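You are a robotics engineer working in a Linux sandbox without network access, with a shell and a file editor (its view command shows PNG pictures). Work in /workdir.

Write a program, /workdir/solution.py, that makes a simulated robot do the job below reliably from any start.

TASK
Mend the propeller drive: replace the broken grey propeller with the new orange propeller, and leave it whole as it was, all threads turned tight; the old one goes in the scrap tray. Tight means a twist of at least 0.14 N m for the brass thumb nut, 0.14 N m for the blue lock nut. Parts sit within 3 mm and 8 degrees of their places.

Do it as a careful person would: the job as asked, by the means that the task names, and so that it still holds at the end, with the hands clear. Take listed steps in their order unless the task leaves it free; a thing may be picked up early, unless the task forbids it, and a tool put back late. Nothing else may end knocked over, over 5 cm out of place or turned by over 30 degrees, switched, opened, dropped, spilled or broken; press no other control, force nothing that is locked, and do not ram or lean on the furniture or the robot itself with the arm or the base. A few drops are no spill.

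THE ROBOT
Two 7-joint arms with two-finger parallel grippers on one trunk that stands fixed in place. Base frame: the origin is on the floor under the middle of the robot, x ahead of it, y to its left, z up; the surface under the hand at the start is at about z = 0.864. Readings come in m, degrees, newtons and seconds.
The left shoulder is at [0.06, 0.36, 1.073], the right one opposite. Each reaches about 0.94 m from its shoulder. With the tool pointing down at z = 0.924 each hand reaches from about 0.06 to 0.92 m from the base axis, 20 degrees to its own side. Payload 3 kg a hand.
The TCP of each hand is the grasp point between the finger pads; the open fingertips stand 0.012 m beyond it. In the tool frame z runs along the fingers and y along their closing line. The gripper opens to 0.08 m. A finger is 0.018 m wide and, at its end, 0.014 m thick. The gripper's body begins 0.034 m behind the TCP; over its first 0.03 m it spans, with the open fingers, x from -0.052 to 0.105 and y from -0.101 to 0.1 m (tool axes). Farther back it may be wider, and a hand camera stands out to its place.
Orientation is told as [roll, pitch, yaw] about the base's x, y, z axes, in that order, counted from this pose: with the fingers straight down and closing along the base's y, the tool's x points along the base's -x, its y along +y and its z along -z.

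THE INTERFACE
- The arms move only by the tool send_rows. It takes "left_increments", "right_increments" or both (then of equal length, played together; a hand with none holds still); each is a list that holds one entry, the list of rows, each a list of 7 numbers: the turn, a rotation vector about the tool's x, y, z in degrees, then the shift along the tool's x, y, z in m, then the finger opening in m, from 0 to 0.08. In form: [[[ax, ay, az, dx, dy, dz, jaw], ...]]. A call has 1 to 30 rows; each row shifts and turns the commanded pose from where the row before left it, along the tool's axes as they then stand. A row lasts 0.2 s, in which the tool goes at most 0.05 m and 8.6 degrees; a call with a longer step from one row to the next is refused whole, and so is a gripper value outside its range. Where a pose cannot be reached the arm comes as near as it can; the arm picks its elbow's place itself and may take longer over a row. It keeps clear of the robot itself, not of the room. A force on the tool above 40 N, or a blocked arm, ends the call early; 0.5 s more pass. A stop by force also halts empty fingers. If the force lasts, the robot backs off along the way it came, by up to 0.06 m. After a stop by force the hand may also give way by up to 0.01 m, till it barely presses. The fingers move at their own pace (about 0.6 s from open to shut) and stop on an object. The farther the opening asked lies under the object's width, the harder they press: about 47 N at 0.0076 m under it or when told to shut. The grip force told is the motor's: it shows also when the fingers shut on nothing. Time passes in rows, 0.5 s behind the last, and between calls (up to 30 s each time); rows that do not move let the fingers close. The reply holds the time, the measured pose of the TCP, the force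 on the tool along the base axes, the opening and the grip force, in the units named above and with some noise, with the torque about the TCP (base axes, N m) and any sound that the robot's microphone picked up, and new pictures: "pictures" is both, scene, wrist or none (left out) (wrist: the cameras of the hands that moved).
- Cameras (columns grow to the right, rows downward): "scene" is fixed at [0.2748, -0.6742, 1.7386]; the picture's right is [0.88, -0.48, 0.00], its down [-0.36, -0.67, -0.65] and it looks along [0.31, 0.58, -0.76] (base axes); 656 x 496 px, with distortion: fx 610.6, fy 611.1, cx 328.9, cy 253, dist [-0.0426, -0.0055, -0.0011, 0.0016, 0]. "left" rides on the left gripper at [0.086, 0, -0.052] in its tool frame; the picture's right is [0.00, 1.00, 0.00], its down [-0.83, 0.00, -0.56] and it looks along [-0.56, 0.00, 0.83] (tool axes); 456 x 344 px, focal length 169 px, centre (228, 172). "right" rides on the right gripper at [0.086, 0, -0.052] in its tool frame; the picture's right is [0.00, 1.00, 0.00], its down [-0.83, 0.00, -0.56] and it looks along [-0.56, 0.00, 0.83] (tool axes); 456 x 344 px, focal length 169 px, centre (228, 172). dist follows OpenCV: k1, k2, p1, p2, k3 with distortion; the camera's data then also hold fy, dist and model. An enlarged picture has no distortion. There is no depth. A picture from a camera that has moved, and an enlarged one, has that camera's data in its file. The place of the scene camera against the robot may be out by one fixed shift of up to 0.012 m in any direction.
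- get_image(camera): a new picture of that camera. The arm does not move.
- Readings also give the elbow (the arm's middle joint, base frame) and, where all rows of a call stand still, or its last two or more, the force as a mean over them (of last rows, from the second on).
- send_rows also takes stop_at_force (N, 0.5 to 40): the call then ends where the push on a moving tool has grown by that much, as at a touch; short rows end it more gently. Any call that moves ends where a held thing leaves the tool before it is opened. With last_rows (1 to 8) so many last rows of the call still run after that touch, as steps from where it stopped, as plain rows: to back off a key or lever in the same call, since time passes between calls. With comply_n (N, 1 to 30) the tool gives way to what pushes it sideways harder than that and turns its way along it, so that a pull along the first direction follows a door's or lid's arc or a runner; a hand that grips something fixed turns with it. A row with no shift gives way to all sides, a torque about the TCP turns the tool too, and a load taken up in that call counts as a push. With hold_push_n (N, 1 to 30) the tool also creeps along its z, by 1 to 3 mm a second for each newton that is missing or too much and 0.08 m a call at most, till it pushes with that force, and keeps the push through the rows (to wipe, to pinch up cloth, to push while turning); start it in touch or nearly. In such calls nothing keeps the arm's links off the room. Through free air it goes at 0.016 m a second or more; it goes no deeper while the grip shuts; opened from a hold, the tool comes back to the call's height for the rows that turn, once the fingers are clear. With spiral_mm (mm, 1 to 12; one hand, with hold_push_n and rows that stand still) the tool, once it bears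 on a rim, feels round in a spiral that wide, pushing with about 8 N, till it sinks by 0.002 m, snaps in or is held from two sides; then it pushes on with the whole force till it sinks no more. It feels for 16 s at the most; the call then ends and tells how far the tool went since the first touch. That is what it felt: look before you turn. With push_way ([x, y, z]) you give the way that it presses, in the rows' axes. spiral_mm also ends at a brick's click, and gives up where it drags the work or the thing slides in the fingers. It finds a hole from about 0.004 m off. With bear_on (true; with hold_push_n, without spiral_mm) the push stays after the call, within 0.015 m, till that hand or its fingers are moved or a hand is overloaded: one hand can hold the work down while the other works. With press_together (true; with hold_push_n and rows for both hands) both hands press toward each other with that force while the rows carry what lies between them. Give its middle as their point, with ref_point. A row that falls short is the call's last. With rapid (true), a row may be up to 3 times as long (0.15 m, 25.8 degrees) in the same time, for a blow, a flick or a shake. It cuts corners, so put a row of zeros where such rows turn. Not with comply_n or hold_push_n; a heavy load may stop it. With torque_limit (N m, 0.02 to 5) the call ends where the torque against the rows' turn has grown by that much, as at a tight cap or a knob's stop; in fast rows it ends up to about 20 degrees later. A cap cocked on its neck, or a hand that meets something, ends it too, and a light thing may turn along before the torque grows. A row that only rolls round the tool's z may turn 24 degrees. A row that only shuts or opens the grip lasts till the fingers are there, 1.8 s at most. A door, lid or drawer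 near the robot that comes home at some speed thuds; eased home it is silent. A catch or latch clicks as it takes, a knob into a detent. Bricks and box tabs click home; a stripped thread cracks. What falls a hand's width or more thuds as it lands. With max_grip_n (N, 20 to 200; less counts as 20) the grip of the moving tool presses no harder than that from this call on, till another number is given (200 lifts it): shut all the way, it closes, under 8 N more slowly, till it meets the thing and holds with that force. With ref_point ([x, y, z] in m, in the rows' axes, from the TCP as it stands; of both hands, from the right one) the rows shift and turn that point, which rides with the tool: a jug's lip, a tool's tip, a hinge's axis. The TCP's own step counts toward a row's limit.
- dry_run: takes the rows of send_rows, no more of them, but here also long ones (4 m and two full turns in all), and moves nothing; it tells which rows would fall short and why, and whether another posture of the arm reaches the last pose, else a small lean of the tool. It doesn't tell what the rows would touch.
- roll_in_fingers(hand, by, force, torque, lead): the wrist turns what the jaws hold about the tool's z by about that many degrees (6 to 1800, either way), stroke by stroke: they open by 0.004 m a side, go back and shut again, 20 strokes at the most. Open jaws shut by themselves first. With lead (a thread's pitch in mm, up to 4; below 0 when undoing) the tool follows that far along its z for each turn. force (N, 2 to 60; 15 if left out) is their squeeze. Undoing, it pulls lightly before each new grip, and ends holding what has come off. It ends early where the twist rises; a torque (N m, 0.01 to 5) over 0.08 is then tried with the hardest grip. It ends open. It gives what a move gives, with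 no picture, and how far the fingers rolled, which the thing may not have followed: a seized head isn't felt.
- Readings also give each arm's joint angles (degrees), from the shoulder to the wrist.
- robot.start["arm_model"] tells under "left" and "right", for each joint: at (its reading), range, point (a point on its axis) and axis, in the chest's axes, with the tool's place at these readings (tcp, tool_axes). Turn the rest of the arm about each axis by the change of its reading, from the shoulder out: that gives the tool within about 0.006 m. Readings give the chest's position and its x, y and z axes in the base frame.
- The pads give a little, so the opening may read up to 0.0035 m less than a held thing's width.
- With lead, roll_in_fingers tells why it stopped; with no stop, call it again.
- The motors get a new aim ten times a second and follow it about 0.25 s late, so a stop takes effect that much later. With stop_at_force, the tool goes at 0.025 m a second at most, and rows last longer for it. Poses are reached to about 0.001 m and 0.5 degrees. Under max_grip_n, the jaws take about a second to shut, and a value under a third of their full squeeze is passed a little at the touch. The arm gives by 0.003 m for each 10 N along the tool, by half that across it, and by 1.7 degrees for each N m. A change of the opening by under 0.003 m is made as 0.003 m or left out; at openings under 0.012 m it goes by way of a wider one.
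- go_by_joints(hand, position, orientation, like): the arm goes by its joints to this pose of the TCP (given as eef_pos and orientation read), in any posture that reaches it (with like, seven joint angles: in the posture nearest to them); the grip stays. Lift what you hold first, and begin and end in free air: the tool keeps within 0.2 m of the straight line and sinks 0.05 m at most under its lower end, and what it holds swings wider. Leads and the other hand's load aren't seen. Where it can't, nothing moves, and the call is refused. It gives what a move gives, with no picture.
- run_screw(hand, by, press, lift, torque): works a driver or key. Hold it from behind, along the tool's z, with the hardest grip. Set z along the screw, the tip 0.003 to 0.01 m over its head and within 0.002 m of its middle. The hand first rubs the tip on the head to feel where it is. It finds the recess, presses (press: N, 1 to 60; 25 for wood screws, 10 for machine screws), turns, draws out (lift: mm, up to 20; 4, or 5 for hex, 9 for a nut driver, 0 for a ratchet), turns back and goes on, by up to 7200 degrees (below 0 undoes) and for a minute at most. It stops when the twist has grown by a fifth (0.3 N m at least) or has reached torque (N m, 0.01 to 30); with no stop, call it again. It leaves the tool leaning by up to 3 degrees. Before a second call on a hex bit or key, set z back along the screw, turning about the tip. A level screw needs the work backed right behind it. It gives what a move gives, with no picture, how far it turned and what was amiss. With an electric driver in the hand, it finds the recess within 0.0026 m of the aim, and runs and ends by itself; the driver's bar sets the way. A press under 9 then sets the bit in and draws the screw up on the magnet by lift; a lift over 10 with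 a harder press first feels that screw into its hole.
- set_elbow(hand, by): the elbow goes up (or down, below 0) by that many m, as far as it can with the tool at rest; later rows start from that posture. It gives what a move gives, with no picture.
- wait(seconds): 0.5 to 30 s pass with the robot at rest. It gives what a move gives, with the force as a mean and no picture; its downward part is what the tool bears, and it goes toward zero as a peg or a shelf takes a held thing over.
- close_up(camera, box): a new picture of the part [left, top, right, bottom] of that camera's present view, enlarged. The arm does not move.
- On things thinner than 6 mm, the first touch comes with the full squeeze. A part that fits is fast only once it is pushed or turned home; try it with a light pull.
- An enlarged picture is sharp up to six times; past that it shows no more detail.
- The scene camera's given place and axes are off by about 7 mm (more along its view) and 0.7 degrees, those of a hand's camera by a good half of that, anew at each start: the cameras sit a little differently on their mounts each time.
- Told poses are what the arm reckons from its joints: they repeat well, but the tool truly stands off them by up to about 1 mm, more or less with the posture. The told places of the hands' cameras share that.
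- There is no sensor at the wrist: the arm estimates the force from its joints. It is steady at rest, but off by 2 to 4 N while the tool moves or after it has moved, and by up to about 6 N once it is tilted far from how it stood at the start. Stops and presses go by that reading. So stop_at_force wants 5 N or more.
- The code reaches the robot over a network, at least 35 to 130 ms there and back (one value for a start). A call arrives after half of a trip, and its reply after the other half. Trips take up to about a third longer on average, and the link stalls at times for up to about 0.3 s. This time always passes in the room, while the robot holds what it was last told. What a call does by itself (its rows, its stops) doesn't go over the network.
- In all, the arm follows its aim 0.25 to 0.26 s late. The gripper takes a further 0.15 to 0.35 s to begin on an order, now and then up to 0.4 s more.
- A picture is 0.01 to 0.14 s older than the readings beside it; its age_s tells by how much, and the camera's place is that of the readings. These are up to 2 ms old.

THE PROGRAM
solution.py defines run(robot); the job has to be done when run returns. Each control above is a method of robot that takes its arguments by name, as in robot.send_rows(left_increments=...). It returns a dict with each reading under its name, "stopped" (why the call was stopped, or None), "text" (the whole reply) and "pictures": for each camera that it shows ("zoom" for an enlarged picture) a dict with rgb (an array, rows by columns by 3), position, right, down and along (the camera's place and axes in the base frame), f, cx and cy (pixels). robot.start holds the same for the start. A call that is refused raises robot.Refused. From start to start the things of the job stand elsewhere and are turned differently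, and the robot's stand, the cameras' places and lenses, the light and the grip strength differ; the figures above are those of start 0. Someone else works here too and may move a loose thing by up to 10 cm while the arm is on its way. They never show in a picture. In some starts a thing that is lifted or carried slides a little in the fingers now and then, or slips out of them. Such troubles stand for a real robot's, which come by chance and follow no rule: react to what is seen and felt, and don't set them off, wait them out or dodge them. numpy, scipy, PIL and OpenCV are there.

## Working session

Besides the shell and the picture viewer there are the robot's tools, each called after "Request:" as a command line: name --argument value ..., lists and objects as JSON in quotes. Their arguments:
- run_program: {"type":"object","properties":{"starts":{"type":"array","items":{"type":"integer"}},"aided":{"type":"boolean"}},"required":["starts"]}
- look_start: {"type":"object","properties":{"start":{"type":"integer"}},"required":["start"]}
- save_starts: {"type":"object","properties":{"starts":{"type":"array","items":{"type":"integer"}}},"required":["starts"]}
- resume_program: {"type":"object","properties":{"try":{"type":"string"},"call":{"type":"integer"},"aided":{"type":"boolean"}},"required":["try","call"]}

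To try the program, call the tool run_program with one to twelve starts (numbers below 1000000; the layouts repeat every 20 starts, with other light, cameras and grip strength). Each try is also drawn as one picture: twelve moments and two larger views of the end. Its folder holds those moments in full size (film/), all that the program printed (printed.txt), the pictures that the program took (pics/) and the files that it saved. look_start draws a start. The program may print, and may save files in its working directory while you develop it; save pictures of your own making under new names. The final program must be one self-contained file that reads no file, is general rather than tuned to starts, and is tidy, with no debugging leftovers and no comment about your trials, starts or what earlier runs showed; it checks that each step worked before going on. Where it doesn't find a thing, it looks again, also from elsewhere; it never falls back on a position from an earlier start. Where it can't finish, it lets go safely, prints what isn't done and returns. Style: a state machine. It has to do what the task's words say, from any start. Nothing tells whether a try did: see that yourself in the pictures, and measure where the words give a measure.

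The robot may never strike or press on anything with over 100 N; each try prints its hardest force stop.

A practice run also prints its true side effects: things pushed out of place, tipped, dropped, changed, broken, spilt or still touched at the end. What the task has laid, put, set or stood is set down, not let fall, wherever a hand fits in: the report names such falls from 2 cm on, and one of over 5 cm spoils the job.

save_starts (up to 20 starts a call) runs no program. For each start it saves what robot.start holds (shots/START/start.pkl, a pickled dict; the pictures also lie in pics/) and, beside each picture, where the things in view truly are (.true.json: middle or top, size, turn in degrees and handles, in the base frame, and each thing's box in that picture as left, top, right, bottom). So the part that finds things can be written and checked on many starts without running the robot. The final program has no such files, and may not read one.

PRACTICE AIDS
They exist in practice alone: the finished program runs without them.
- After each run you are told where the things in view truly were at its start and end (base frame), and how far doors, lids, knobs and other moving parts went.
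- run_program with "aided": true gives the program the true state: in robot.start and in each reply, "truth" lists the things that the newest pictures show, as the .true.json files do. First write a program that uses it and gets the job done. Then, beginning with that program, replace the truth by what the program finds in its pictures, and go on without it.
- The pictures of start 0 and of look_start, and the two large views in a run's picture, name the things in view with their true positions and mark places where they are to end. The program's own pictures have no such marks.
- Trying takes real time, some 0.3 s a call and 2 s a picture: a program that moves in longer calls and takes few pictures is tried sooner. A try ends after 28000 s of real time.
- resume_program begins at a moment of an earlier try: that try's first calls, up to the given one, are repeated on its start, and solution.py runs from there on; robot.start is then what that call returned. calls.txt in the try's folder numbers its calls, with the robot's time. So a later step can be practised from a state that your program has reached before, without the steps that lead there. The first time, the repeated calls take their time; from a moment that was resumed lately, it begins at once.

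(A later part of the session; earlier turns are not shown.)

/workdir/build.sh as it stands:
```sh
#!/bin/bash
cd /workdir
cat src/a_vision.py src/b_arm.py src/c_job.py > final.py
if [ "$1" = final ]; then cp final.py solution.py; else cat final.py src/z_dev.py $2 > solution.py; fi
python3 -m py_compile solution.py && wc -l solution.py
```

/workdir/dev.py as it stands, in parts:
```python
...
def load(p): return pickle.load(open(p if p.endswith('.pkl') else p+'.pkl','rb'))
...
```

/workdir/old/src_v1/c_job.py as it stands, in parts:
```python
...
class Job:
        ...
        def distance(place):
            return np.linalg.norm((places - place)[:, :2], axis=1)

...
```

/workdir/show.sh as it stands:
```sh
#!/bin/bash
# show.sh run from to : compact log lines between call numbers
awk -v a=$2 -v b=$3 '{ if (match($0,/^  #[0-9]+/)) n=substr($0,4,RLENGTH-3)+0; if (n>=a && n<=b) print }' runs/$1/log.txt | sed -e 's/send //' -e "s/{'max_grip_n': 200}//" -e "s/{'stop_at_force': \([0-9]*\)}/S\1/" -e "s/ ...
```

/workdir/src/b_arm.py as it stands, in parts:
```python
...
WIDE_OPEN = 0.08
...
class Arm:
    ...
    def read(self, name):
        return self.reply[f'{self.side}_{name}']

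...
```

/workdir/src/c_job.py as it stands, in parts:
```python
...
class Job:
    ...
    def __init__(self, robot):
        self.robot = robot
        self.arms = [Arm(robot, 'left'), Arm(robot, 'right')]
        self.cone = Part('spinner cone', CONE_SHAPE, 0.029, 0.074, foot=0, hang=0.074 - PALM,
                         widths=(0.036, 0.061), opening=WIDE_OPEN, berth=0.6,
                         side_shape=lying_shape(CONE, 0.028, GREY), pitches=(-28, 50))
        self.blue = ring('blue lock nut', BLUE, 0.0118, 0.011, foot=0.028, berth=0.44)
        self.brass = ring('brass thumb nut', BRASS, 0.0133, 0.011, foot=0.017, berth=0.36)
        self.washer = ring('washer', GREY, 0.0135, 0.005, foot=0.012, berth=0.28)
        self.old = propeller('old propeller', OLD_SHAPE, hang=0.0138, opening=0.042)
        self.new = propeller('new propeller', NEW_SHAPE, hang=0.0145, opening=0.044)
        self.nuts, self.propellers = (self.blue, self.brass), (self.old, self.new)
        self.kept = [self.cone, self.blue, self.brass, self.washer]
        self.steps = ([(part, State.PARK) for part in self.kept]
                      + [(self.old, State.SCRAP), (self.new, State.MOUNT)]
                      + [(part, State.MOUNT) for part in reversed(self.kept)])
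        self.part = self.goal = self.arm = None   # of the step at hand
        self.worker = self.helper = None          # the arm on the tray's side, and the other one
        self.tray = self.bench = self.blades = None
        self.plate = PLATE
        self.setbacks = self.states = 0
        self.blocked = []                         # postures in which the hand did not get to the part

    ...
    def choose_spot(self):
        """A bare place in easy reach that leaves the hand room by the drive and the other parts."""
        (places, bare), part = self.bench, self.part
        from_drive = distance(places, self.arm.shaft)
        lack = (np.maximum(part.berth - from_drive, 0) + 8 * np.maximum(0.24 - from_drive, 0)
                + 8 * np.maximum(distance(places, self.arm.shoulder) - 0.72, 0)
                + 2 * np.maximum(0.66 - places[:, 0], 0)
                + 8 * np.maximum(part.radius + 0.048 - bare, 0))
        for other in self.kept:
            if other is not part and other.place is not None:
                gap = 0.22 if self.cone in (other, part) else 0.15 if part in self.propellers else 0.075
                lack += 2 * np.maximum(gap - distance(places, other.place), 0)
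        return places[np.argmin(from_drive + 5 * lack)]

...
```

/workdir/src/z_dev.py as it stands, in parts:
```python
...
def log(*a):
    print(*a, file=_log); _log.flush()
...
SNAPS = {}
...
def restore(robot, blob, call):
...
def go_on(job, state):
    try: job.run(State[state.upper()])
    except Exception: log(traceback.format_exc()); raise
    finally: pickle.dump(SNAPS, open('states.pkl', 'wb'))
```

Request:
run_program --starts '[7,12]' --aided true

```text
start 7: the program ran to its end; ended at 789 s after 457 calls; force stops 0; side effects: none; picture: runs/019_start7/film.png
truly, at the start (base frame, m): new orange propeller middle [0.63, -0.28, 0.89], turned -90.0 degrees; spinner cone middle [0.675, 0.02, 1.013], turned -90.0 degrees; broken grey propeller middle [0.675, 0.038, 0.982], turned -90.0 degrees; scrap tray top [0.645, 0.36, 0.868], turned -90.0 degrees; scrap tray middle [0.645, 0.36, 0.875], turned -90.0 degrees; propeller leaflet middle [0.793, -0.307, 0.997], turned -83.0 degrees
truly, at the end (base frame, m): new orange propeller middle [0.675, 0.019, 0.982], turned -90.0 degrees; propeller washer middle [0.675, 0.019, 0.991], turned -90.0 degrees; brass thumb nut middle [0.675, 0.02, 0.999], turned 51.0 degrees; blue lock nut middle [0.675, 0.02, 1.01], turned 50.0 degrees; spinner cone middle [0.675, 0.02, 1.013], turned -90.0 degrees; broken grey propeller middle [0.647, 0.38, 0.874], turned -91.0 degrees; scrap tray top [0.645, 0.36, 0.868], turned -90.0 degrees; scrap tray middle [0.645, 0.36, 0.875], turned -90.0 degrees; propeller leaflet middle [0.793, -0.307, 0.997], turned -83.0 degrees
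truly, parts that move: upper right workbench drawer slides from 0 (shut) to 300 (open) mm: 0 at the start, 0 to 0 on the way, 0 at the end; lower right workbench drawer slides from 0 (shut) to 300 (open) mm: 0 at the start, 0 to 0 on the way, 0 at the end; upper left workbench drawer slides from 0 (shut) to 300 (open) mm: 0 at the start, 0 to 0 on the way, 0 at the end; vice jaw slides from 0 (shut) to 80 (open) mm: 0 at the start, 0 to 0 on the way, 0 at the end; lower left workbench drawer slides from 0 (shut) to 300 (open) mm: 0 at the start, 0 to 0 on the way, 0 at the end; vice handle turns from 0 (shut) to 7200 (open) degrees: 0 at the start, 0 to 0 on the way, 0 at the end
The propeller is replaced.

start 12: the program ran to its end; ended at 804 s after 460 calls; force stops 0; side effects: none; picture: runs/019_start12/film.png
truly, at the start (base frame, m): new orange propeller middle [0.63, -0.33, 0.89], turned -90.0 degrees; spinner cone middle [0.675, -0.03, 1.013], turned -90.0 degrees; broken grey propeller middle [0.675, -0.012, 0.982], turned -90.0 degrees; scrap tray top [0.645, 0.31, 0.868], turned -90.0 degrees; scrap tray middle [0.645, 0.31, 0.875], turned -90.0 degrees; propeller leaflet middle [0.8, -0.386, 0.997], turned -95.0 degrees
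truly, at the end (base frame, m): new orange propeller middle [0.675, -0.031, 0.982], turned -91.0 degrees; propeller washer middle [0.675, -0.031, 0.991], turned -89.0 degrees; brass thumb nut middle [0.675, -0.03, 0.999], turned 52.0 degrees; blue lock nut middle [0.675, -0.03, 1.01], turned 50.0 degrees; spinner cone middle [0.676, -0.032, 1.013], turned -91.0 degrees; broken grey propeller middle [0.645, 0.329, 0.874], turned -90.0 degrees; scrap tray top [0.645, 0.31, 0.868], turned -90.0 degrees; scrap tray middle [0.645, 0.31, 0.875], turned -90.0 degrees; propeller leaflet middle [0.8, -0.386, 0.997], turned -95.0 degrees
truly, parts that move: upper right workbench drawer slides from 0 (shut) to 300 (open) mm: 0 at the start, 0 to 0 on the way, 0 at the end; lower right workbench drawer slides from 0 (shut) to 300 (open) mm: 0 at the start, 0 to 0 on the way, 0 at the end; upper left workbench drawer slides from 0 (shut) to 300 (open) mm: 0 at the start, 0 to 0 on the way, 0 at the end; vice jaw slides from 0 (shut) to 80 (open) mm: 0 at the start, 0 to 0 on the way, 0 at the end; lower left workbench drawer slides from 0 (shut) to 300 (open) mm: 0 at the start, 0 to 0 on the way, 0 at the end; vice handle turns from 0 (shut) to 7200 (open) degrees: 0 at the start, 0 to 0 on the way, 0 at the end
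The propeller is replaced.
```

```bash
cd /workdir; grep -E "STATE|LOCATE|LYING|POSTURE|SLOT|SETBACK|TOP" runs/019_start7/log.txt | grep -v next_step | cut -c1-130 | sed 's/^ *//' | head -80
```

```text
STATE survey None call 0
LOCATE DRIVE_SHAPE [0.6735 0.017  0.976 ] ang 0.0 col 0.66 edge 0.54
LOCATE TRAY_SHAPE [0.6429 0.3577 0.864 ] ang 89.2 col 0.97 edge 0.67
LOCATE TRAY_SHAPE [ 0.8004 -0.1174  0.864 ] ang 20.6 col 0.40 edge 0.31
LOCATE NEW_SHAPE [0.725  0.0211 0.884 ] ang 142.3 col 0.15 edge 0.03
LOCATE NEW_SHAPE [ 0.6307 -0.2788  0.884 ] ang 89.8 col 0.69 edge 0.45
STATE measure None call 4
LOCATE CONE_SHAPE [0.6793 0.0224 0.9699] ang 0.0 col 0.66 edge 0.90
LOCATE CONE_SHAPE [0.6712 0.0201 0.9722] ang 0.0 col 0.38 edge 0.97
LOCATE CONE_SHAPE [0.674  0.0183 0.9729] ang 0.0 col 0.68 edge 0.96
LOCATE CONE_SHAPE [0.6764 0.0192 0.9764] ang 0.0 col 0.45 edge 0.98
LOCATE BLADES_SHAPE [0.6748 0.0186 0.976 ] ang 89.6 col 0.97 edge 0.76
STATE take_off spinner cone call 18
TOP spinner cone 1.0506 seated None shaft [0.6752 0.0188 0.976 ]
STATE park spinner cone call 27
POSTURE [0.732 0.616 0.904] [-90.   0.] room 0.061
LOCATE CONE_SHAPE [0.7314 0.6162 0.8646] ang 0.0 col 0.71 edge 0.92
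SLOT 90.3 0.63
STATE take_off blue lock nut call 35
TOP blue lock nut 1.0167 seated None shaft [0.6752 0.0188 0.976 ]
STATE park blue lock nut call 96
POSTURE [0.776 0.4   0.877] [70.  0.] room 0.027
LOCATE ring[0.8 1.9] [0.7774 0.3999 0.864 ] ang 0.0 col 0.99 edge 0.87
STATE take_off brass thumb nut call 105
TOP brass thumb nut 1.0053 seated None shaft [0.6746 0.0189 0.976 ]
STATE park brass thumb nut call 157
POSTURE [0.776 0.324 0.877] [70.  0.] room 0.027
LOCATE ring[-0.05 -0.75] [0.7776 0.324  0.864 ] ang 0.0 col 0.98 edge 0.75
STATE take_off washer call 166
TOP washer 0.9939 seated None shaft [0.6746 0.0189 0.976 ]
STATE park washer call 179
POSTURE [0.768 0.248 0.877] [-90.   0.] room 0.027
LOCATE ring[0.25 0.7 ] [0.7693 0.2474 0.864 ] ang 0.0 col 0.86 edge 0.82
STATE take_off old propeller call 188
LOCATE TRAY_SHAPE [0.6459 0.3618 0.864 ] ang 88.7 col 0.97 edge 0.63
TOP old propeller 0.9890 seated None shaft [0.6746 0.0189 0.976 ]
STATE scrap old propeller call 203
POSTURE [0.646 0.362 0.882] [-91.   0.] room 0.009
LOCATE TRAY_SHAPE [0.6445 0.3618 0.864 ] ang 89.6 col 0.96 edge 0.65
STATE pick_up new propeller call 225
LOCATE NEW_SHAPE [ 0.6288 -0.2792  0.887 ] ang 90.1 col 0.79 edge 0.68
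LOCATE NEW_SHAPE [ 0.6296 -0.2784  0.886 ] ang 90.1 col 0.57 edge 0.70
POSTURE [ 0.629 -0.279  0.9  ] [90.  0.] room 0.186
STATE mount new propeller call 238
POSTURE [0.675 0.02  1.053] [90.  0.] room 0.022
STATE seat new propeller call 249
TOP new propeller 0.9891 seated None shaft [0.6746 0.0189 0.976 ]
STATE pick_up washer call 258
LOCATE ring[0.25 0.7 ] [0.7694 0.2473 0.864 ] ang 0.0 col 0.86 edge 0.85
POSTURE [0.769 0.247 0.877] [-90.   0.] room 0.027
STATE mount washer call 271
POSTURE [0.675 0.019 1.052] [-90.   0.] room 0.021
STATE seat washer call 276
TOP washer 0.9940 seated 0.9939 shaft [0.6746 0.0189 0.976 ]
STATE pick_up brass thumb nut call 280
LOCATE ring[-0.05 -0.75] [0.7776 0.3244 0.864 ] ang 0.0 col 0.95 edge 0.71
LYING [0.7705 0.327  0.864 ] ang 348.0 col 0.94 edge 0.32 -> True False
POSTURE [0.778 0.324 0.877] [-90.   0.] room 0.027
STATE mount brass thumb nut call 293
POSTURE [0.675 0.019 1.052] [-90.   0.] room 0.021
STATE seat brass thumb nut call 298
TOP brass thumb nut 1.0129 seated 1.0053 shaft [0.6746 0.0189 0.976 ]
TOP brass thumb nut 1.0054 seated 1.0053 shaft [0.6746 0.0189 0.976 ]
STATE pick_up blue lock nut call 352
LOCATE ring[0.8 1.9] [0.7774 0.3997 0.864 ] ang 0.0 col 0.99 edge 0.87
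POSTURE [0.777 0.4   0.877] [-90.   0.] room 0.027
STATE mount blue lock nut call 365
POSTURE [0.675 0.019 1.052] [-90.   0.] room 0.021
STATE seat blue lock nut call 370
TOP blue lock nut 1.0242 seated 1.0167 shaft [0.6746 0.0189 0.976 ]
TOP blue lock nut 1.0167 seated 1.0167 shaft [0.6746 0.0189 0.976 ]
STATE pick_up spinner cone call 424
LOCATE CONE_SHAPE [0.7312 0.6159 0.8646] ang 0.0 col 0.70 edge 0.93
SLOT 90.2 0.59
POSTURE [0.731 0.616 0.908] [-90.   0.] room 0.058
STATE mount spinner cone call 435
POSTURE [0.675 0.019 1.079] [-90.   0.] room 0.046
STATE seat spinner cone call 448
TOP spinner cone 1.0507 seated 1.0506 shaft [0.6746 0.0189 0.976 ]
STATE clear spinner cone call 453
```

View /workdir/runs/019_start7/film.png

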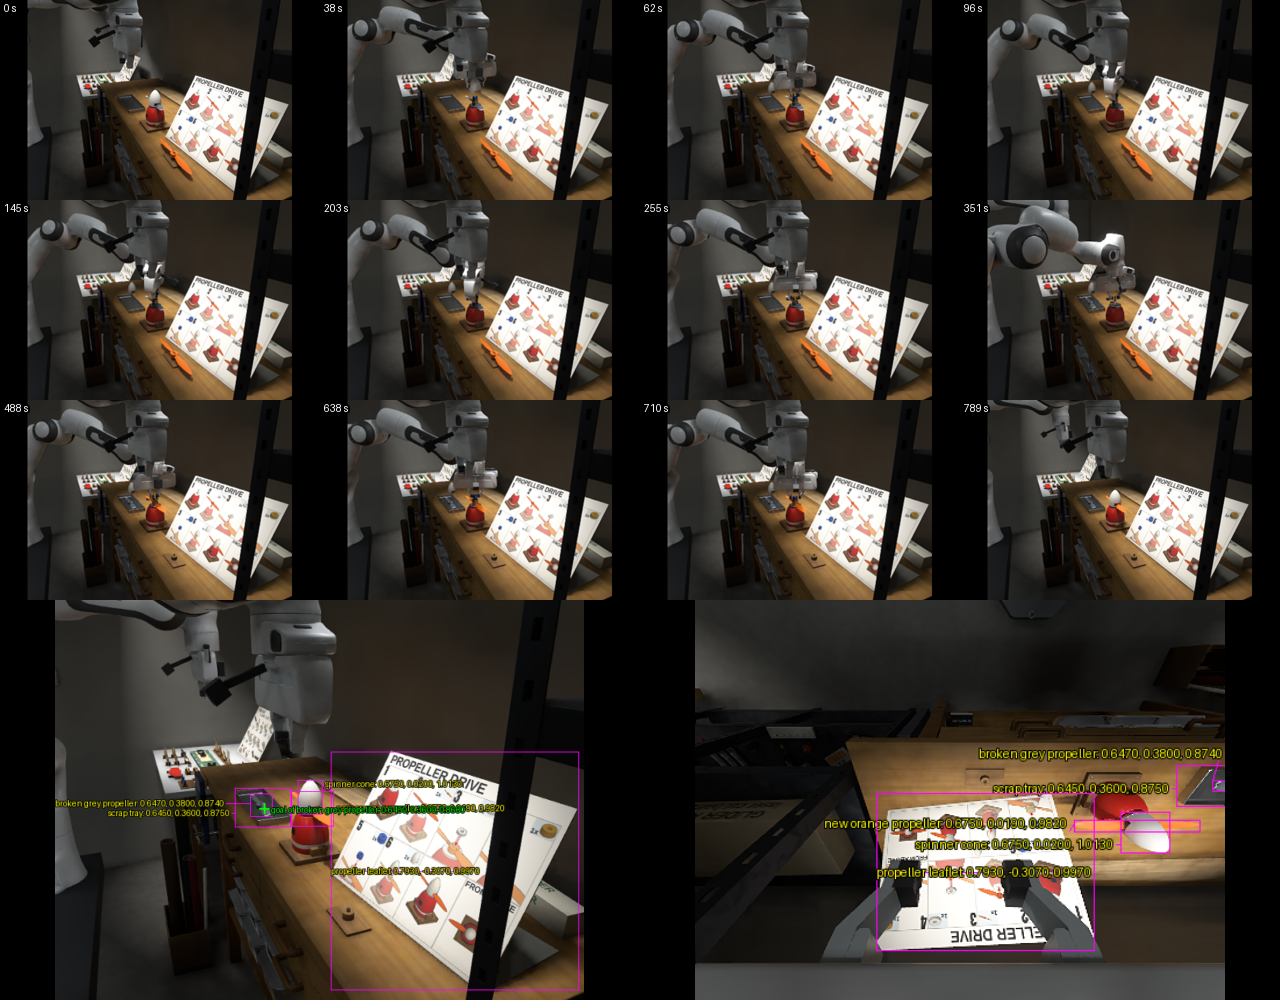

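```bash
cd /workdir && python3 - <<'E'
s=open('src/c_job.py').read()
s=s.replace("opening=WIDE_OPEN, berth=0.6,","opening=WIDE_OPEN, berth=0.64,")
s=s.replace('''        from_drive = distance(places, self.arm.shaft)
        lack = (np.maximum(part.berth - from_drive, 0) + 8 * np.maximum(0.24 - from_drive, 0)
                + 8 * np.maximum(distance(places, self.arm.shoulder) - 0.72, 0)
                + 2 * np.maximum(0.66 - places[:, 0], 0)
                + 8 * np.maximum(part.radius + 0.048 - bare, 0))''','''        from_drive, stretch = distance(places, self.arm.shaft), distance(places, self.arm.shoulder)
        lack = (np.maximum(part.berth - from_drive, 0) + 8 * np.maximum(0.24 - from_drive, 0)
                + 0.3 * np.maximum(stretch - 0.66, 0) + 8 * np.maximum(stretch - 0.72, 0)
                + 2 * np.maximum(0.66 - places[:, 0], 0)
                + 8 * np.maximum(part.radius + 0.04 - bare, 0))''')
open('src/c_job.py','w').write(s)
E
cat > mkx.py <<'E'
import sys, pickle, base64, subprocess
# mkx.py run call state < body   (body uses job, robot)
run, call, state = sys.argv[1], int(sys.argv[2]), sys.argv[3]
snaps = pickle.load(open(f'runs/{run}/states.pkl','rb'))
blob = base64.b64encode(snaps[call, state]).decode()
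body = sys.stdin.read()
open('tmp/x.py','w').write(f"\ndef run(robot):\n    job = restore(robot, '{blob}', {call})\n    try:\n" + ''.join('        '+l+'\n' for l in body.splitlines()) + "    except Exception: log(traceback.format_exc()); raise\n    finally: pickle.dump(SNAPS, open('states.pkl', 'wb'))\n")
subprocess.run(['./build.sh','dev','tmp/x.py'])
E
python3 mkx.py 019_start7 293 mount <<'E'
job.steps = job.steps[:1]
go_on(job, 'turn_over')
E
sed -n 290,296p runs/019_start7/calls.txt | cut -c1-200
```

```text
1412 solution.py
290 467.8 s send_rows
291 469.2 s send_rows
292 470.8 s send_rows
293 472.2 s send_rows
294 476.1 s send_rows
295 480.0 s send_rows
296 481.0 s send_rows
```

Request:
resume_program --try "019_start7" --call 293 --aided true

```text
start 7: the program ran to its end; ended at 910 s after 246 calls; force stops 0; side effects: none; picture: runs/020_start7/film.png
truly, at the start (base frame, m): new orange propeller middle [0.63, -0.28, 0.89], turned -90.0 degrees; spinner cone middle [0.675, 0.02, 1.013], turned -90.0 degrees; broken grey propeller middle [0.675, 0.038, 0.982], turned -90.0 degrees; scrap tray top [0.645, 0.36, 0.868], turned -90.0 degrees; scrap tray middle [0.645, 0.36, 0.875], turned -90.0 degrees; propeller leaflet middle [0.793, -0.307, 0.997], turned -83.0 degrees
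truly, at the end (base frame, m): 
truly, parts that move: upper right workbench drawer slides from 0 (shut) to 300 (open) mm: 0 at the start, 0 to 0 on the way, 0 at the end; lower right workbench drawer slides from 0 (shut) to 300 (open) mm: 0 at the start, 0 to 0 on the way, 0 at the end; upper left workbench drawer slides from 0 (shut) to 300 (open) mm: 0 at the start, 0 to 0 on the way, 0 at the end; vice jaw slides from 0 (shut) to 80 (open) mm: 0 at the start, 0 to 0 on the way, 0 at the end; lower left workbench drawer slides from 0 (shut) to 300 (open) mm: 0 at the start, 0 to 0 on the way, 0 at the end; vice handle turns from 0 (shut) to 7200 (open) degrees: 0 at the start, 0 to 0 on the way, 0 at the end
The brass thumb nut spins freely on its seat: it has to be turned over.
TURN_OVER: the fingers missed the brass thumb nut
MOUNT: the left arm does not reach [0.675 0.019 1.052]
MOUNT: the left arm does not reach [0.675 0.019 1.052]
MOUNT: the left arm does not reach [0.675 0.019 1.052]
MOUNT: the left arm does not reach [0.675 0.019 1.052]
MOUNT: the left arm does not reach [0.675 0.019 1.052]
MOUNT: the left arm does not reach [0.675 0.019 1.052]
MOUNT: the left arm does not reach [0.675 0.019 1.052]
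MOUNT: the left arm does not reach [0.675 0.019 1.052]
Not done: fit the brass thumb nut
```

```bash
cd /workdir; ./show.sh 020_start7 293 400 170 | grep -v "TRUE \(new\|washer\|old\|tray\|leaf\|cone\|blue\)" | head -130
```

```text
#294 t475 l n9 p[0.7767,0.3245,1.1442] o[0.2,0.0,-90.5] F[-2.8,-1.1,0.1] w0.0258 g39 J-85  
#295 t476 l n4 p[0.644,0.2185,1.1434] o[0.1,0.1,-90.1] F[0.0,-0.7,0.3] w0.0258 g38 J-75  
#296 t479 l n13 p[0.6442,0.219,1.1448] o[103.0,-89.8,166.9] F[-2.6,-0.3,-1.2] w0.0258 g38 J-127  
#297 t483 r n13 p[0.6437,0.0637,1.1465] o[89.7,-0.2,0.2] F[3.6,1.5,-1.9] w0.0437 g0 J-34  
#298 t485 r n6 p[0.6442,0.1785,1.144] o[90.0,-0.4,-0.1] F[3.1,0.9,-3.4] w0.0437 g0 J-31  
#299 t488 r n13 p[0.644,0.2033,1.1449] o[90.3,0.1,0.0] F[3.7,2.3,-1.9] w0.0437 g0 J-30 S5 
#300 t489 r n1 p[0.6443,0.2034,1.1444] o[90.2,0.1,-0.1] F[3.4,2.3,-1.7] w0.0258 g38 J-30  
#301 t490 l n1 p[0.6442,0.2186,1.1447] o[70.2,-89.9,-160.3] F[-0.8,1.4,-1.7] w0.0427 g0 J-126  
#302 t493 r n8 p[0.6454,0.0635,1.1428] o[90.2,0.1,0.0] F[3.4,1.6,-2.5] w0.0258 g38 J-34  
#303 t495 l n6 p[0.644,0.319,1.144] o[56.1,-89.8,-146.1] F[-1.2,-0.1,-0.7] w0.0427 g0 J-126  
#304 t498 l n13 p[0.6447,0.3189,1.145] o[0.1,0.0,-89.9] F[0.0,-1.0,1.4] w0.0427 g0 J-85  
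#305 t501 r n13 p[0.645,0.0638,1.1439] o[0.0,0.1,-0.1] F[-0.6,-0.1,1.1] w0.0258 g38 J25  
#306 t503 l n4 p[0.644,0.3188,1.1444] o[0.0,-0.3,0.4] F[-0.8,0.4,0.8] w0.0427 g0 J5  
#307 t504 l n4 p[0.4995,0.3403,1.224] o[0.0,-0.2,0.0] F[-0.5,0.1,0.5] w0.0427 g0 J1  
STATE mount brass thumb nut call 307
POSTURE [0.675 0.02  1.052] [90.  0.] room 0.021
#308 t506 r n4 p[0.6453,0.0633,1.1435] o[-0.1,-0.3,89.6] F[-0.9,-0.7,-1.0] w0.0258 g39 J-61  
#309 t506 r n1 p[0.6454,0.0635,1.1431] o[0.0,-0.1,89.7] F[-0.2,-0.3,-0.1] w0.0258 g38 J-61  
#310 t508 r n5 p[0.6751,0.0213,1.0514] o[0.0,-0.1,89.7] F[0.5,0.5,-0.2] w0.0258 g37 J-67  
#311 t512 r n17 p[0.6752,0.0209,1.0072] o[0.0,-0.1,89.7] F[-0.4,0.4,1.1] w0.0258 g38 J-68 S6 ['row 17 (right hand): TOUCH']
#312 t513 r n2 p[0.6752,0.0208,1.0072] o[0.0,-0.1,89.7] F[-0.1,0.6,1.0] w0.0258 g38 J-68 S6 ['row 2 (right hand): TOUCH']
#313 t514 r n1 p[0.6752,0.0208,1.0072] o[0.0,-0.1,89.7] F[-0.3,0.5,0.8] w0.0427 g0 J-68  
#314 t515 r n3 p[0.6751,0.0213,1.0275] o[0.0,-0.1,89.7] F[0.1,-0.7,-0.7] w0.0427 g0 J-68  
STATE seat brass thumb nut call 314
#315 t516 r n3 p[0.6752,0.021,1.103] o[0.0,-0.1,89.7] F[0.4,-0.6,-0.3] w0.0427 g0 J-66  
#316 t518 r n4 p[0.6752,0.021,1.1024] o[0.4,0.0,-0.3] F[1.8,-0.5,0.6] w0.0427 g0 J20  
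#317 t521 r n9 p[0.5018,-0.3387,1.2239] o[0.3,0.0,0.3] F[0.7,-1.1,-1.1] w0.0427 g0 J24  
#318 t522 l n4 p[0.4996,0.3402,1.2244] o[-0.1,0.1,-91.0] F[-1.0,0.2,0.1] w0.0157 g0 J-86  
#319 t526 l n9 p[0.6739,0.0195,1.083] o[-0.1,0.0,-90.4] F[-2.5,-0.8,0.8] w0.0157 g0 J-60  
#320 t527 l n1 p[0.674,0.0183,1.0831] o[-0.1,0.0,-90.4] F[-3.5,0.5,0.1] w0.0157 g0 J-59  
#321 t528 l n3 p[0.674,0.0181,1.0343] o[-0.1,0.0,-90.4] F[-1.3,-0.7,2.4] w0.0157 g0 J-59  
#322 t531 l n13 p[0.6737,0.0181,1.0171] o[-0.1,0.0,-90.4] F[-1.5,-0.5,4.0] w0.0157 g0 J-59 S5 ['row 12: TOUCH']
#323 t532 l n4 p[0.6738,0.0182,1.0171] o[-0.1,0.0,-90.4] F[-1.1,-0.4,2.7] w0.0158 g0 J-59 S5 ['row 3: TOUCH']
TOP brass thumb nut 1.0051 seated 1.0053 shaft [0.6746 0.0189 0.976 ]
#324 t534 l n1 p[0.6736,0.0185,1.0201] o[-0.1,0.0,-90.4] F[-2.4,0.2,2.2] w0.0428 g0 J-59  
#325 t534 l n1 p[0.6737,0.0185,1.02] o[-0.1,0.0,-90.4] F[-2.5,0.2,2.3] w0.0428 g0 J-59  
#326 t535 l n2 p[0.6736,0.0185,1.0072] o[-0.1,0.0,-90.4] F[-2.4,-0.4,1.4] w0.0428 g0 J-59  
#327 t537 l n7 p[0.6741,0.0189,1.0069] o[-0.2,0.1,70.4] F[-1.4,-0.7,-0.6] w0.0349 g0 J94  
#328 t538 l n1 p[0.6741,0.0189,1.0068] o[-0.2,0.1,69.8] F[-1.3,-0.5,-0.6] w0.0260 g38 J94  
#329 t542 l n14 p[0.6745,0.0187,1.0075] o[0.0,0.0,141.6] F[2.1,0.0,0.4] w0.0260 g38 J-180  
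#330 t544 l n1 p[0.6745,0.0185,1.0074] o[-0.1,0.1,141.5] F[-1.6,-0.3,0.2] w0.0342 g0 J-180  
#331 t546 l n9 p[0.674,0.0192,1.0073] o[0.0,-0.1,-13.5] F[-0.8,0.1,0.4] w0.0342 g0 J15  
#332 t547 l n1 p[0.674,0.0186,1.0071] o[0.0,-0.1,-14.1] F[-1.0,-0.4,-0.1] w0.0342 g0 J15  
#333 t554 roll l n0 p[0.6737,0.0185,1.007] o[-0.2,0.2,-74.0] F[-1.7,0.3,-0.5] w0.0414 g0 J-42 {'hand': 'left','by': 60,'force': 15,'torque': 0.17,'lead': 1.25} ['fingers 
#334 t554 l n1 p[0.6737,0.0185,1.007] o[-0.2,0.2,-74.0] F[-1.7,0.3,-0.4] w0.0414 g0 J-42  
#335 t555 l n3 p[0.6737,0.0189,1.0271] o[0.2,-0.1,-74.0] F[-3.1,-0.6,1.3] w0.0414 g0 J-42  
STATE take_off brass thumb nut call 335
#336 t557 l n3 p[0.6744,0.0197,1.0271] o[0.3,0.0,-90.5] F[-1.0,-0.8,1.8] w0.0164 g0 J-57  
#337 t557 l n1 p[0.6744,0.0197,1.0273] o[0.3,0.0,-90.4] F[-1.1,-1.0,1.9] w0.0164 g0 J-57  
#338 t560 l n9 p[0.6751,0.0192,1.017] o[0.3,0.0,-90.4] F[-1.7,-1.6,2.0] w0.0162 g0 J-57 S5 ['row 8: TOUCH']
#339 t561 l n4 p[0.675,0.0192,1.017] o[0.3,0.0,-90.4] F[-1.1,-1.7,1.5] w0.0162 g0 J-57 S5 ['row 3: TOUCH']
TOP brass thumb nut 1.0050 seated 1.0053 shaft [0.6746 0.0189 0.976 ]
#340 t562 l n1 p[0.6751,0.0191,1.0201] o[0.3,0.0,-90.4] F[-1.9,-1.7,0.2] w0.0423 g0 J-57  
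#341 t563 l n1 p[0.6751,0.0192,1.0201] o[0.3,0.0,-90.4] F[-2.0,-1.8,0.4] w0.0423 g0 J-57  
#342 t564 l n2 p[0.6748,0.019,1.0079] o[0.3,0.0,-90.4] F[-2.0,1.5,-0.3] w0.0423 g0 J-57  
#343 t566 l n6 p[0.6744,0.0194,1.0068] o[-0.1,0.2,141.7] F[-2.0,-1.9,0.6] w0.0423 g0 J-178  
#344 t566 l n1 p[0.6748,0.0195,1.0072] o[-0.1,0.3,142.0] F[-2.0,-1.9,1.1] w0.0423 g0 J-178  
#345 t568 l n1 p[0.6748,0.0195,1.0072] o[-0.1,0.3,142.0] F[-2.0,-2.1,1.1] w0.0260 g39 J-178  
#346 t571 l n12 p[0.6749,0.0186,1.0079] o[-0.3,0.0,70.2] F[-1.4,-2.3,1.3] w0.0260 g38 J96  
#347 t572 l n2 p[0.6748,0.0188,1.0113] o[-0.3,0.1,70.0] F[-1.9,-1.7,0.0] w0.0260 g38 J96  
#348 t573 l n3 p[0.6749,0.0189,1.0252] o[-0.3,0.1,70.0] F[-2.5,-2.4,-1.0] w0.0260 g38 J96  
#349 t574 l n3 p[0.6749,0.0199,1.0527] o[-0.3,0.1,70.0] F[-1.9,-0.3,0.9] w0.0260 g38 J96  
STATE turn_over brass thumb nut call 349
#350 t576 l n4 p[0.6741,0.0198,1.1439] o[-0.2,0.0,70.0] F[-2.3,-1.1,1.8] w0.0260 g38 J97  
#351 t578 l n7 p[0.6743,0.0192,1.1439] o[0.3,-0.1,-89.8] F[-2.7,0.8,1.4] w0.0260 g38 J-58  
#352 t580 l n5 p[0.6442,0.2194,1.1438] o[0.4,-0.2,-89.7] F[-1.2,-1.4,0.4] w0.0260 g38 J-76  
#353 t583 l n12 p[0.6445,0.2191,1.1441] o[142.6,-89.8,127.3] F[-2.0,0.7,-0.6] w0.0260 g38 J-127  
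#354 t586 r n13 p[0.6439,0.064,1.1466] o[90.5,-0.1,0.3] F[3.8,2.1,-2.0] w0.0427 g0 J-12  
#355 t588 r n6 p[0.6428,0.178,1.1459] o[90.5,-0.1,0.4] F[3.0,1.2,-1.4] w0.0427 g0 J-11  
#356 t591 r n13 p[0.6429,0.1905,1.1472] o[90.4,-0.2,-0.1] F[4.1,1.8,-0.8] w0.0427 g0 J-2 S5 ['right hand out of reach,approached as far as the arm can: row 9 (row 9: join
#357 t593 r n1 p[0.6429,0.1905,1.1472] o[90.4,-0.2,-0.1] F[4.1,1.7,-0.8] w0.0000 g29 J-2  
#358 t594 r n1 p[0.6429,0.1905,1.1471] o[90.4,-0.2,-0.1] F[4.1,1.8,-0.8] w0.0428 g0 J-2  
#359 t596 r n8 p[0.6417,0.0514,1.1464] o[90.4,-0.2,-0.1] F[3.5,2.6,-2.2] w0.0428 g0 J-3  
#360 t598 l n6 p[0.6443,0.3198,1.1439] o[117.9,-89.9,152.0] F[-2.9,0.4,-1.2] w0.0260 g38 J-126  
#361 t601 l n13 p[0.6454,0.3197,1.1444] o[0.2,0.1,-90.1] F[-1.9,-1.7,0.4] w0.0260 g37 J-86  
#362 t604 r n13 p[0.642,0.0512,1.1464] o[13.7,-0.1,-0.1] F[-0.4,0.2,-0.1] w0.0428 g0 J58  ['right hand out of reach,approached as far as the arm can: row 12 (row 12: join
SETBACK the fingers missed the brass thumb nut
STATE recover brass thumb nut call 362
#363 t605 l n1 p[0.6449,0.3197,1.144] o[0.1,-0.1,-90.1] F[-1.7,0.2,0.9] w0.0260 g38 J-86  
STATE park brass thumb nut call 363
POSTURE [0.76  0.328 0.877] [-90.   0.] room 0.024
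#364 t608 l n9 p[0.7609,0.3287,0.8988] o[0.2,-0.1,-90.1] F[-0.3,-1.7,0.4] w0.0260 g38 J-87  
#365 t610 l n15 p[0.7603,0.329,0.8782] o[0.1,-0.1,-90.1] F[-1.2,1.2,3.0] w0.0260 g38 J-87 S5 ['row 12: TOUCH']
#366 t612 l n5 p[0.7602,0.3286,0.8782] o[0.1,-0.1,-90.1] F[-1.7,1.0,3.1] w0.0260 g38 J-87 S5 ['row 3: TOUCH']
#367 t613 l n1 p[0.7602,0.3286,0.8782] o[0.1,-0.1,-90.1] F[-1.4,0.8,2.9] w0.0430 g0 J-87  
#368 t614 l n3 p[0.7601,0.3287,0.8982] o[0.1,-0.1,-90.1] F[0.7,-0.2,0.1] w0.0430 g0 J-87  
#369 t615 l n3 p[0.7595,0.3284,0.9686] o[0.1,-0.1,-90.1] F[-2.1,-0.6,1.0] w0.0430 g0 J-87  
#370 t617 l n4 p[0.7598,0.3284,0.9687] o[0.2,-0.1,0.4] F[-2.0,-1.6,0.5] w0.0430 g0 J-1  
#371 t617 l n1 p[0.7598,0.3283,0.9687] o[0.2,0.0,-0.1] F[-1.4,-1.0,0.8] w0.0430 g0 J-2  
#372 close_up left p001_park_brass
TRUE brass [0.76,0.33,0.869] 178.0 180
LOCATE ring[-0.05 -0.75] [0.7609 0.3286 0.864 ] ang 0.0 col 0.94 edge 0.79
STATE pick_up brass thumb nut call 372
#373 t618 l n1 p[0.761,0.3292,0.969] o[0.2,-0.1,-0.1] F[-1.3,-0.4,0.0] w0.0430 g0 J-2  
#374 close_up left p002_pick_up_brass
LOCATE ring[-0.05 -0.75] [0.761  0.3285 0.864 ] ang 0.0 col 0.97 edge 0.75
LYING [0.7537 0.3313 0.864 ] ang -8.0 col 1.00 edge 0.34 -> True False
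POSTURE [0.761 0.329 0.877] [-90.   0.] room 0.025
#375 t622 l n1 p[0.7607,0.3287,0.9693] o[-0.1,0.0,-0.5] F[-0.7,0.5,-0.4] w0.0470 g0 J-2  
#376 t624 l n7 p[0.7612,0.3287,0.9379] o[-0.1,0.0,-0.5] F[-2.3,1.1,0.5] w0.0470 g0 J-3 S5 
#377 t627 l n13 p[0.7608,0.3285,0.8779] o[-0.1,0.1,-0.5] F[-1.9,-0.8,1.7] w0.0470 g0 J-3 S5 
#378 t629 l n1 p[0.7607,0.3284,0.8777] o[-0.1,0.1,-0.5] F[-1.6,-0.6,1.7] w0.0265 g19 J-3 {'max_grip_n': 20} 
TRUE brass [0.76,0.329,0.869] 178.0 180
#379 t630 l n1 p[0.7607,0.3284,0.8777] o[-0.1,0.1,-0.5] F[-1.7,-0.9,1.6] w0.0424 g0 J-3  
#380 t631 l n4 p[0.7616,0.3288,0.8786] o[0.3,0.0,-90.9] F[-3.0,0.3,0.4] w0.0424 g0 J-86  
#381 t633 l n1 p[0.7612,0.3287,0.8783] o[0.0,0.2,-90.6] F[-3.2,0.7,3.2] w0.0260 g38 J-86  
TRUE brass [0.761,0.329,0.87] 178.0 180
#382 t634 l n4 p[0.7604,0.3282,0.9034] o[0.0,0.1,-90.6] F[-1.1,-0.5,1.1] w0.0260 g38 J-86  
TRUE brass [0.76,0.329,0.895] 178.0 180
STATE mount brass thumb nut call 382
POSTURE [0.675 0.019 1.052] [-90.   0.] room 0.021
#383 t640 l n13 p[0.7124,0.1555,1.0521] o[-0.1,0.0,-90.6] F[-2.0,1.7,-0.1] w0.0260 g38 J-42  ['left hand out of reach,approached as far as the arm can: row 9 (row 9: the 
TRUE brass [0.712,0.156,1.043] 178.0 180
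SETBACK the left arm does not reach [0.675 0.019 1.052]
STATE recover brass thumb nut call 383
#384 t642 l n4 p[0.7116,0.1551,1.0829] o[-0.1,0.0,-90.6] F[-0.9,0.1,-2.7] w0.0260 g38 J-43  
TRUE brass [0.712,0.155,1.074] 178.0 180
STATE park brass thumb nut call 384
POSTURE [0.76  0.328 0.877] [-91.   0.] room 0.024
#385 t644 l n10 p[0.7589,0.3274,0.8989] o[-0.1,0.0,-90.6] F[-0.2,-0.7,0.8] w0.0260 g38 J-55  
TRUE brass [0.759,0.327,0.89] 178.0 180
#386 t647 l n15 p[0.7592,0.3273,0.8787] o[-0.1,0.0,-90.6] F[-3.1,-0.5,1.3] w0.0260 g38 J-55 S5 ['row 12: TOUCH']
TRUE brass [0.759,0.327,0.87] 178.0 180
#387 t648 l n5 p[0.7591,0.3273,0.8787] o[-0.1,0.0,-90.6] F[-3.0,-0.4,1.5] w0.0260 g38 J-55 S5 ['row 3: TOUCH']
#388 t650 l n1 p[0.7591,0.3273,0.8787] o[-0.1,0.0,-90.6] F[-3.1,-0.5,1.4] w0.0430 g0 J-55  
#389 t651 l n3 p[0.7593,0.3279,0.8988] o[-0.1,0.0,-90.5] F[-1.9,1.4,0.3] w0.0430 g0 J-55  
#390 t652 l n3 p[0.7586,0.3275,0.9688] o[-0.1,0.0,-90.6] F[-1.7,-1.3,1.5] w0.0430 g0 J-56  
#391 t653 l n4 p[0.7588,0.3277,0.968] o[0.0,0.0,0.7] F[-2.6,-0.6,1.5] w0.0430 g0 J34  
#392 t654 l n1 p[0.7588,0.3275,0.9685] o[-0.1,0.0,0.1] F[-2.4,-0.9,1.1] w0.0430 g0 J33  
#393 close_up left p003_park_brass
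```

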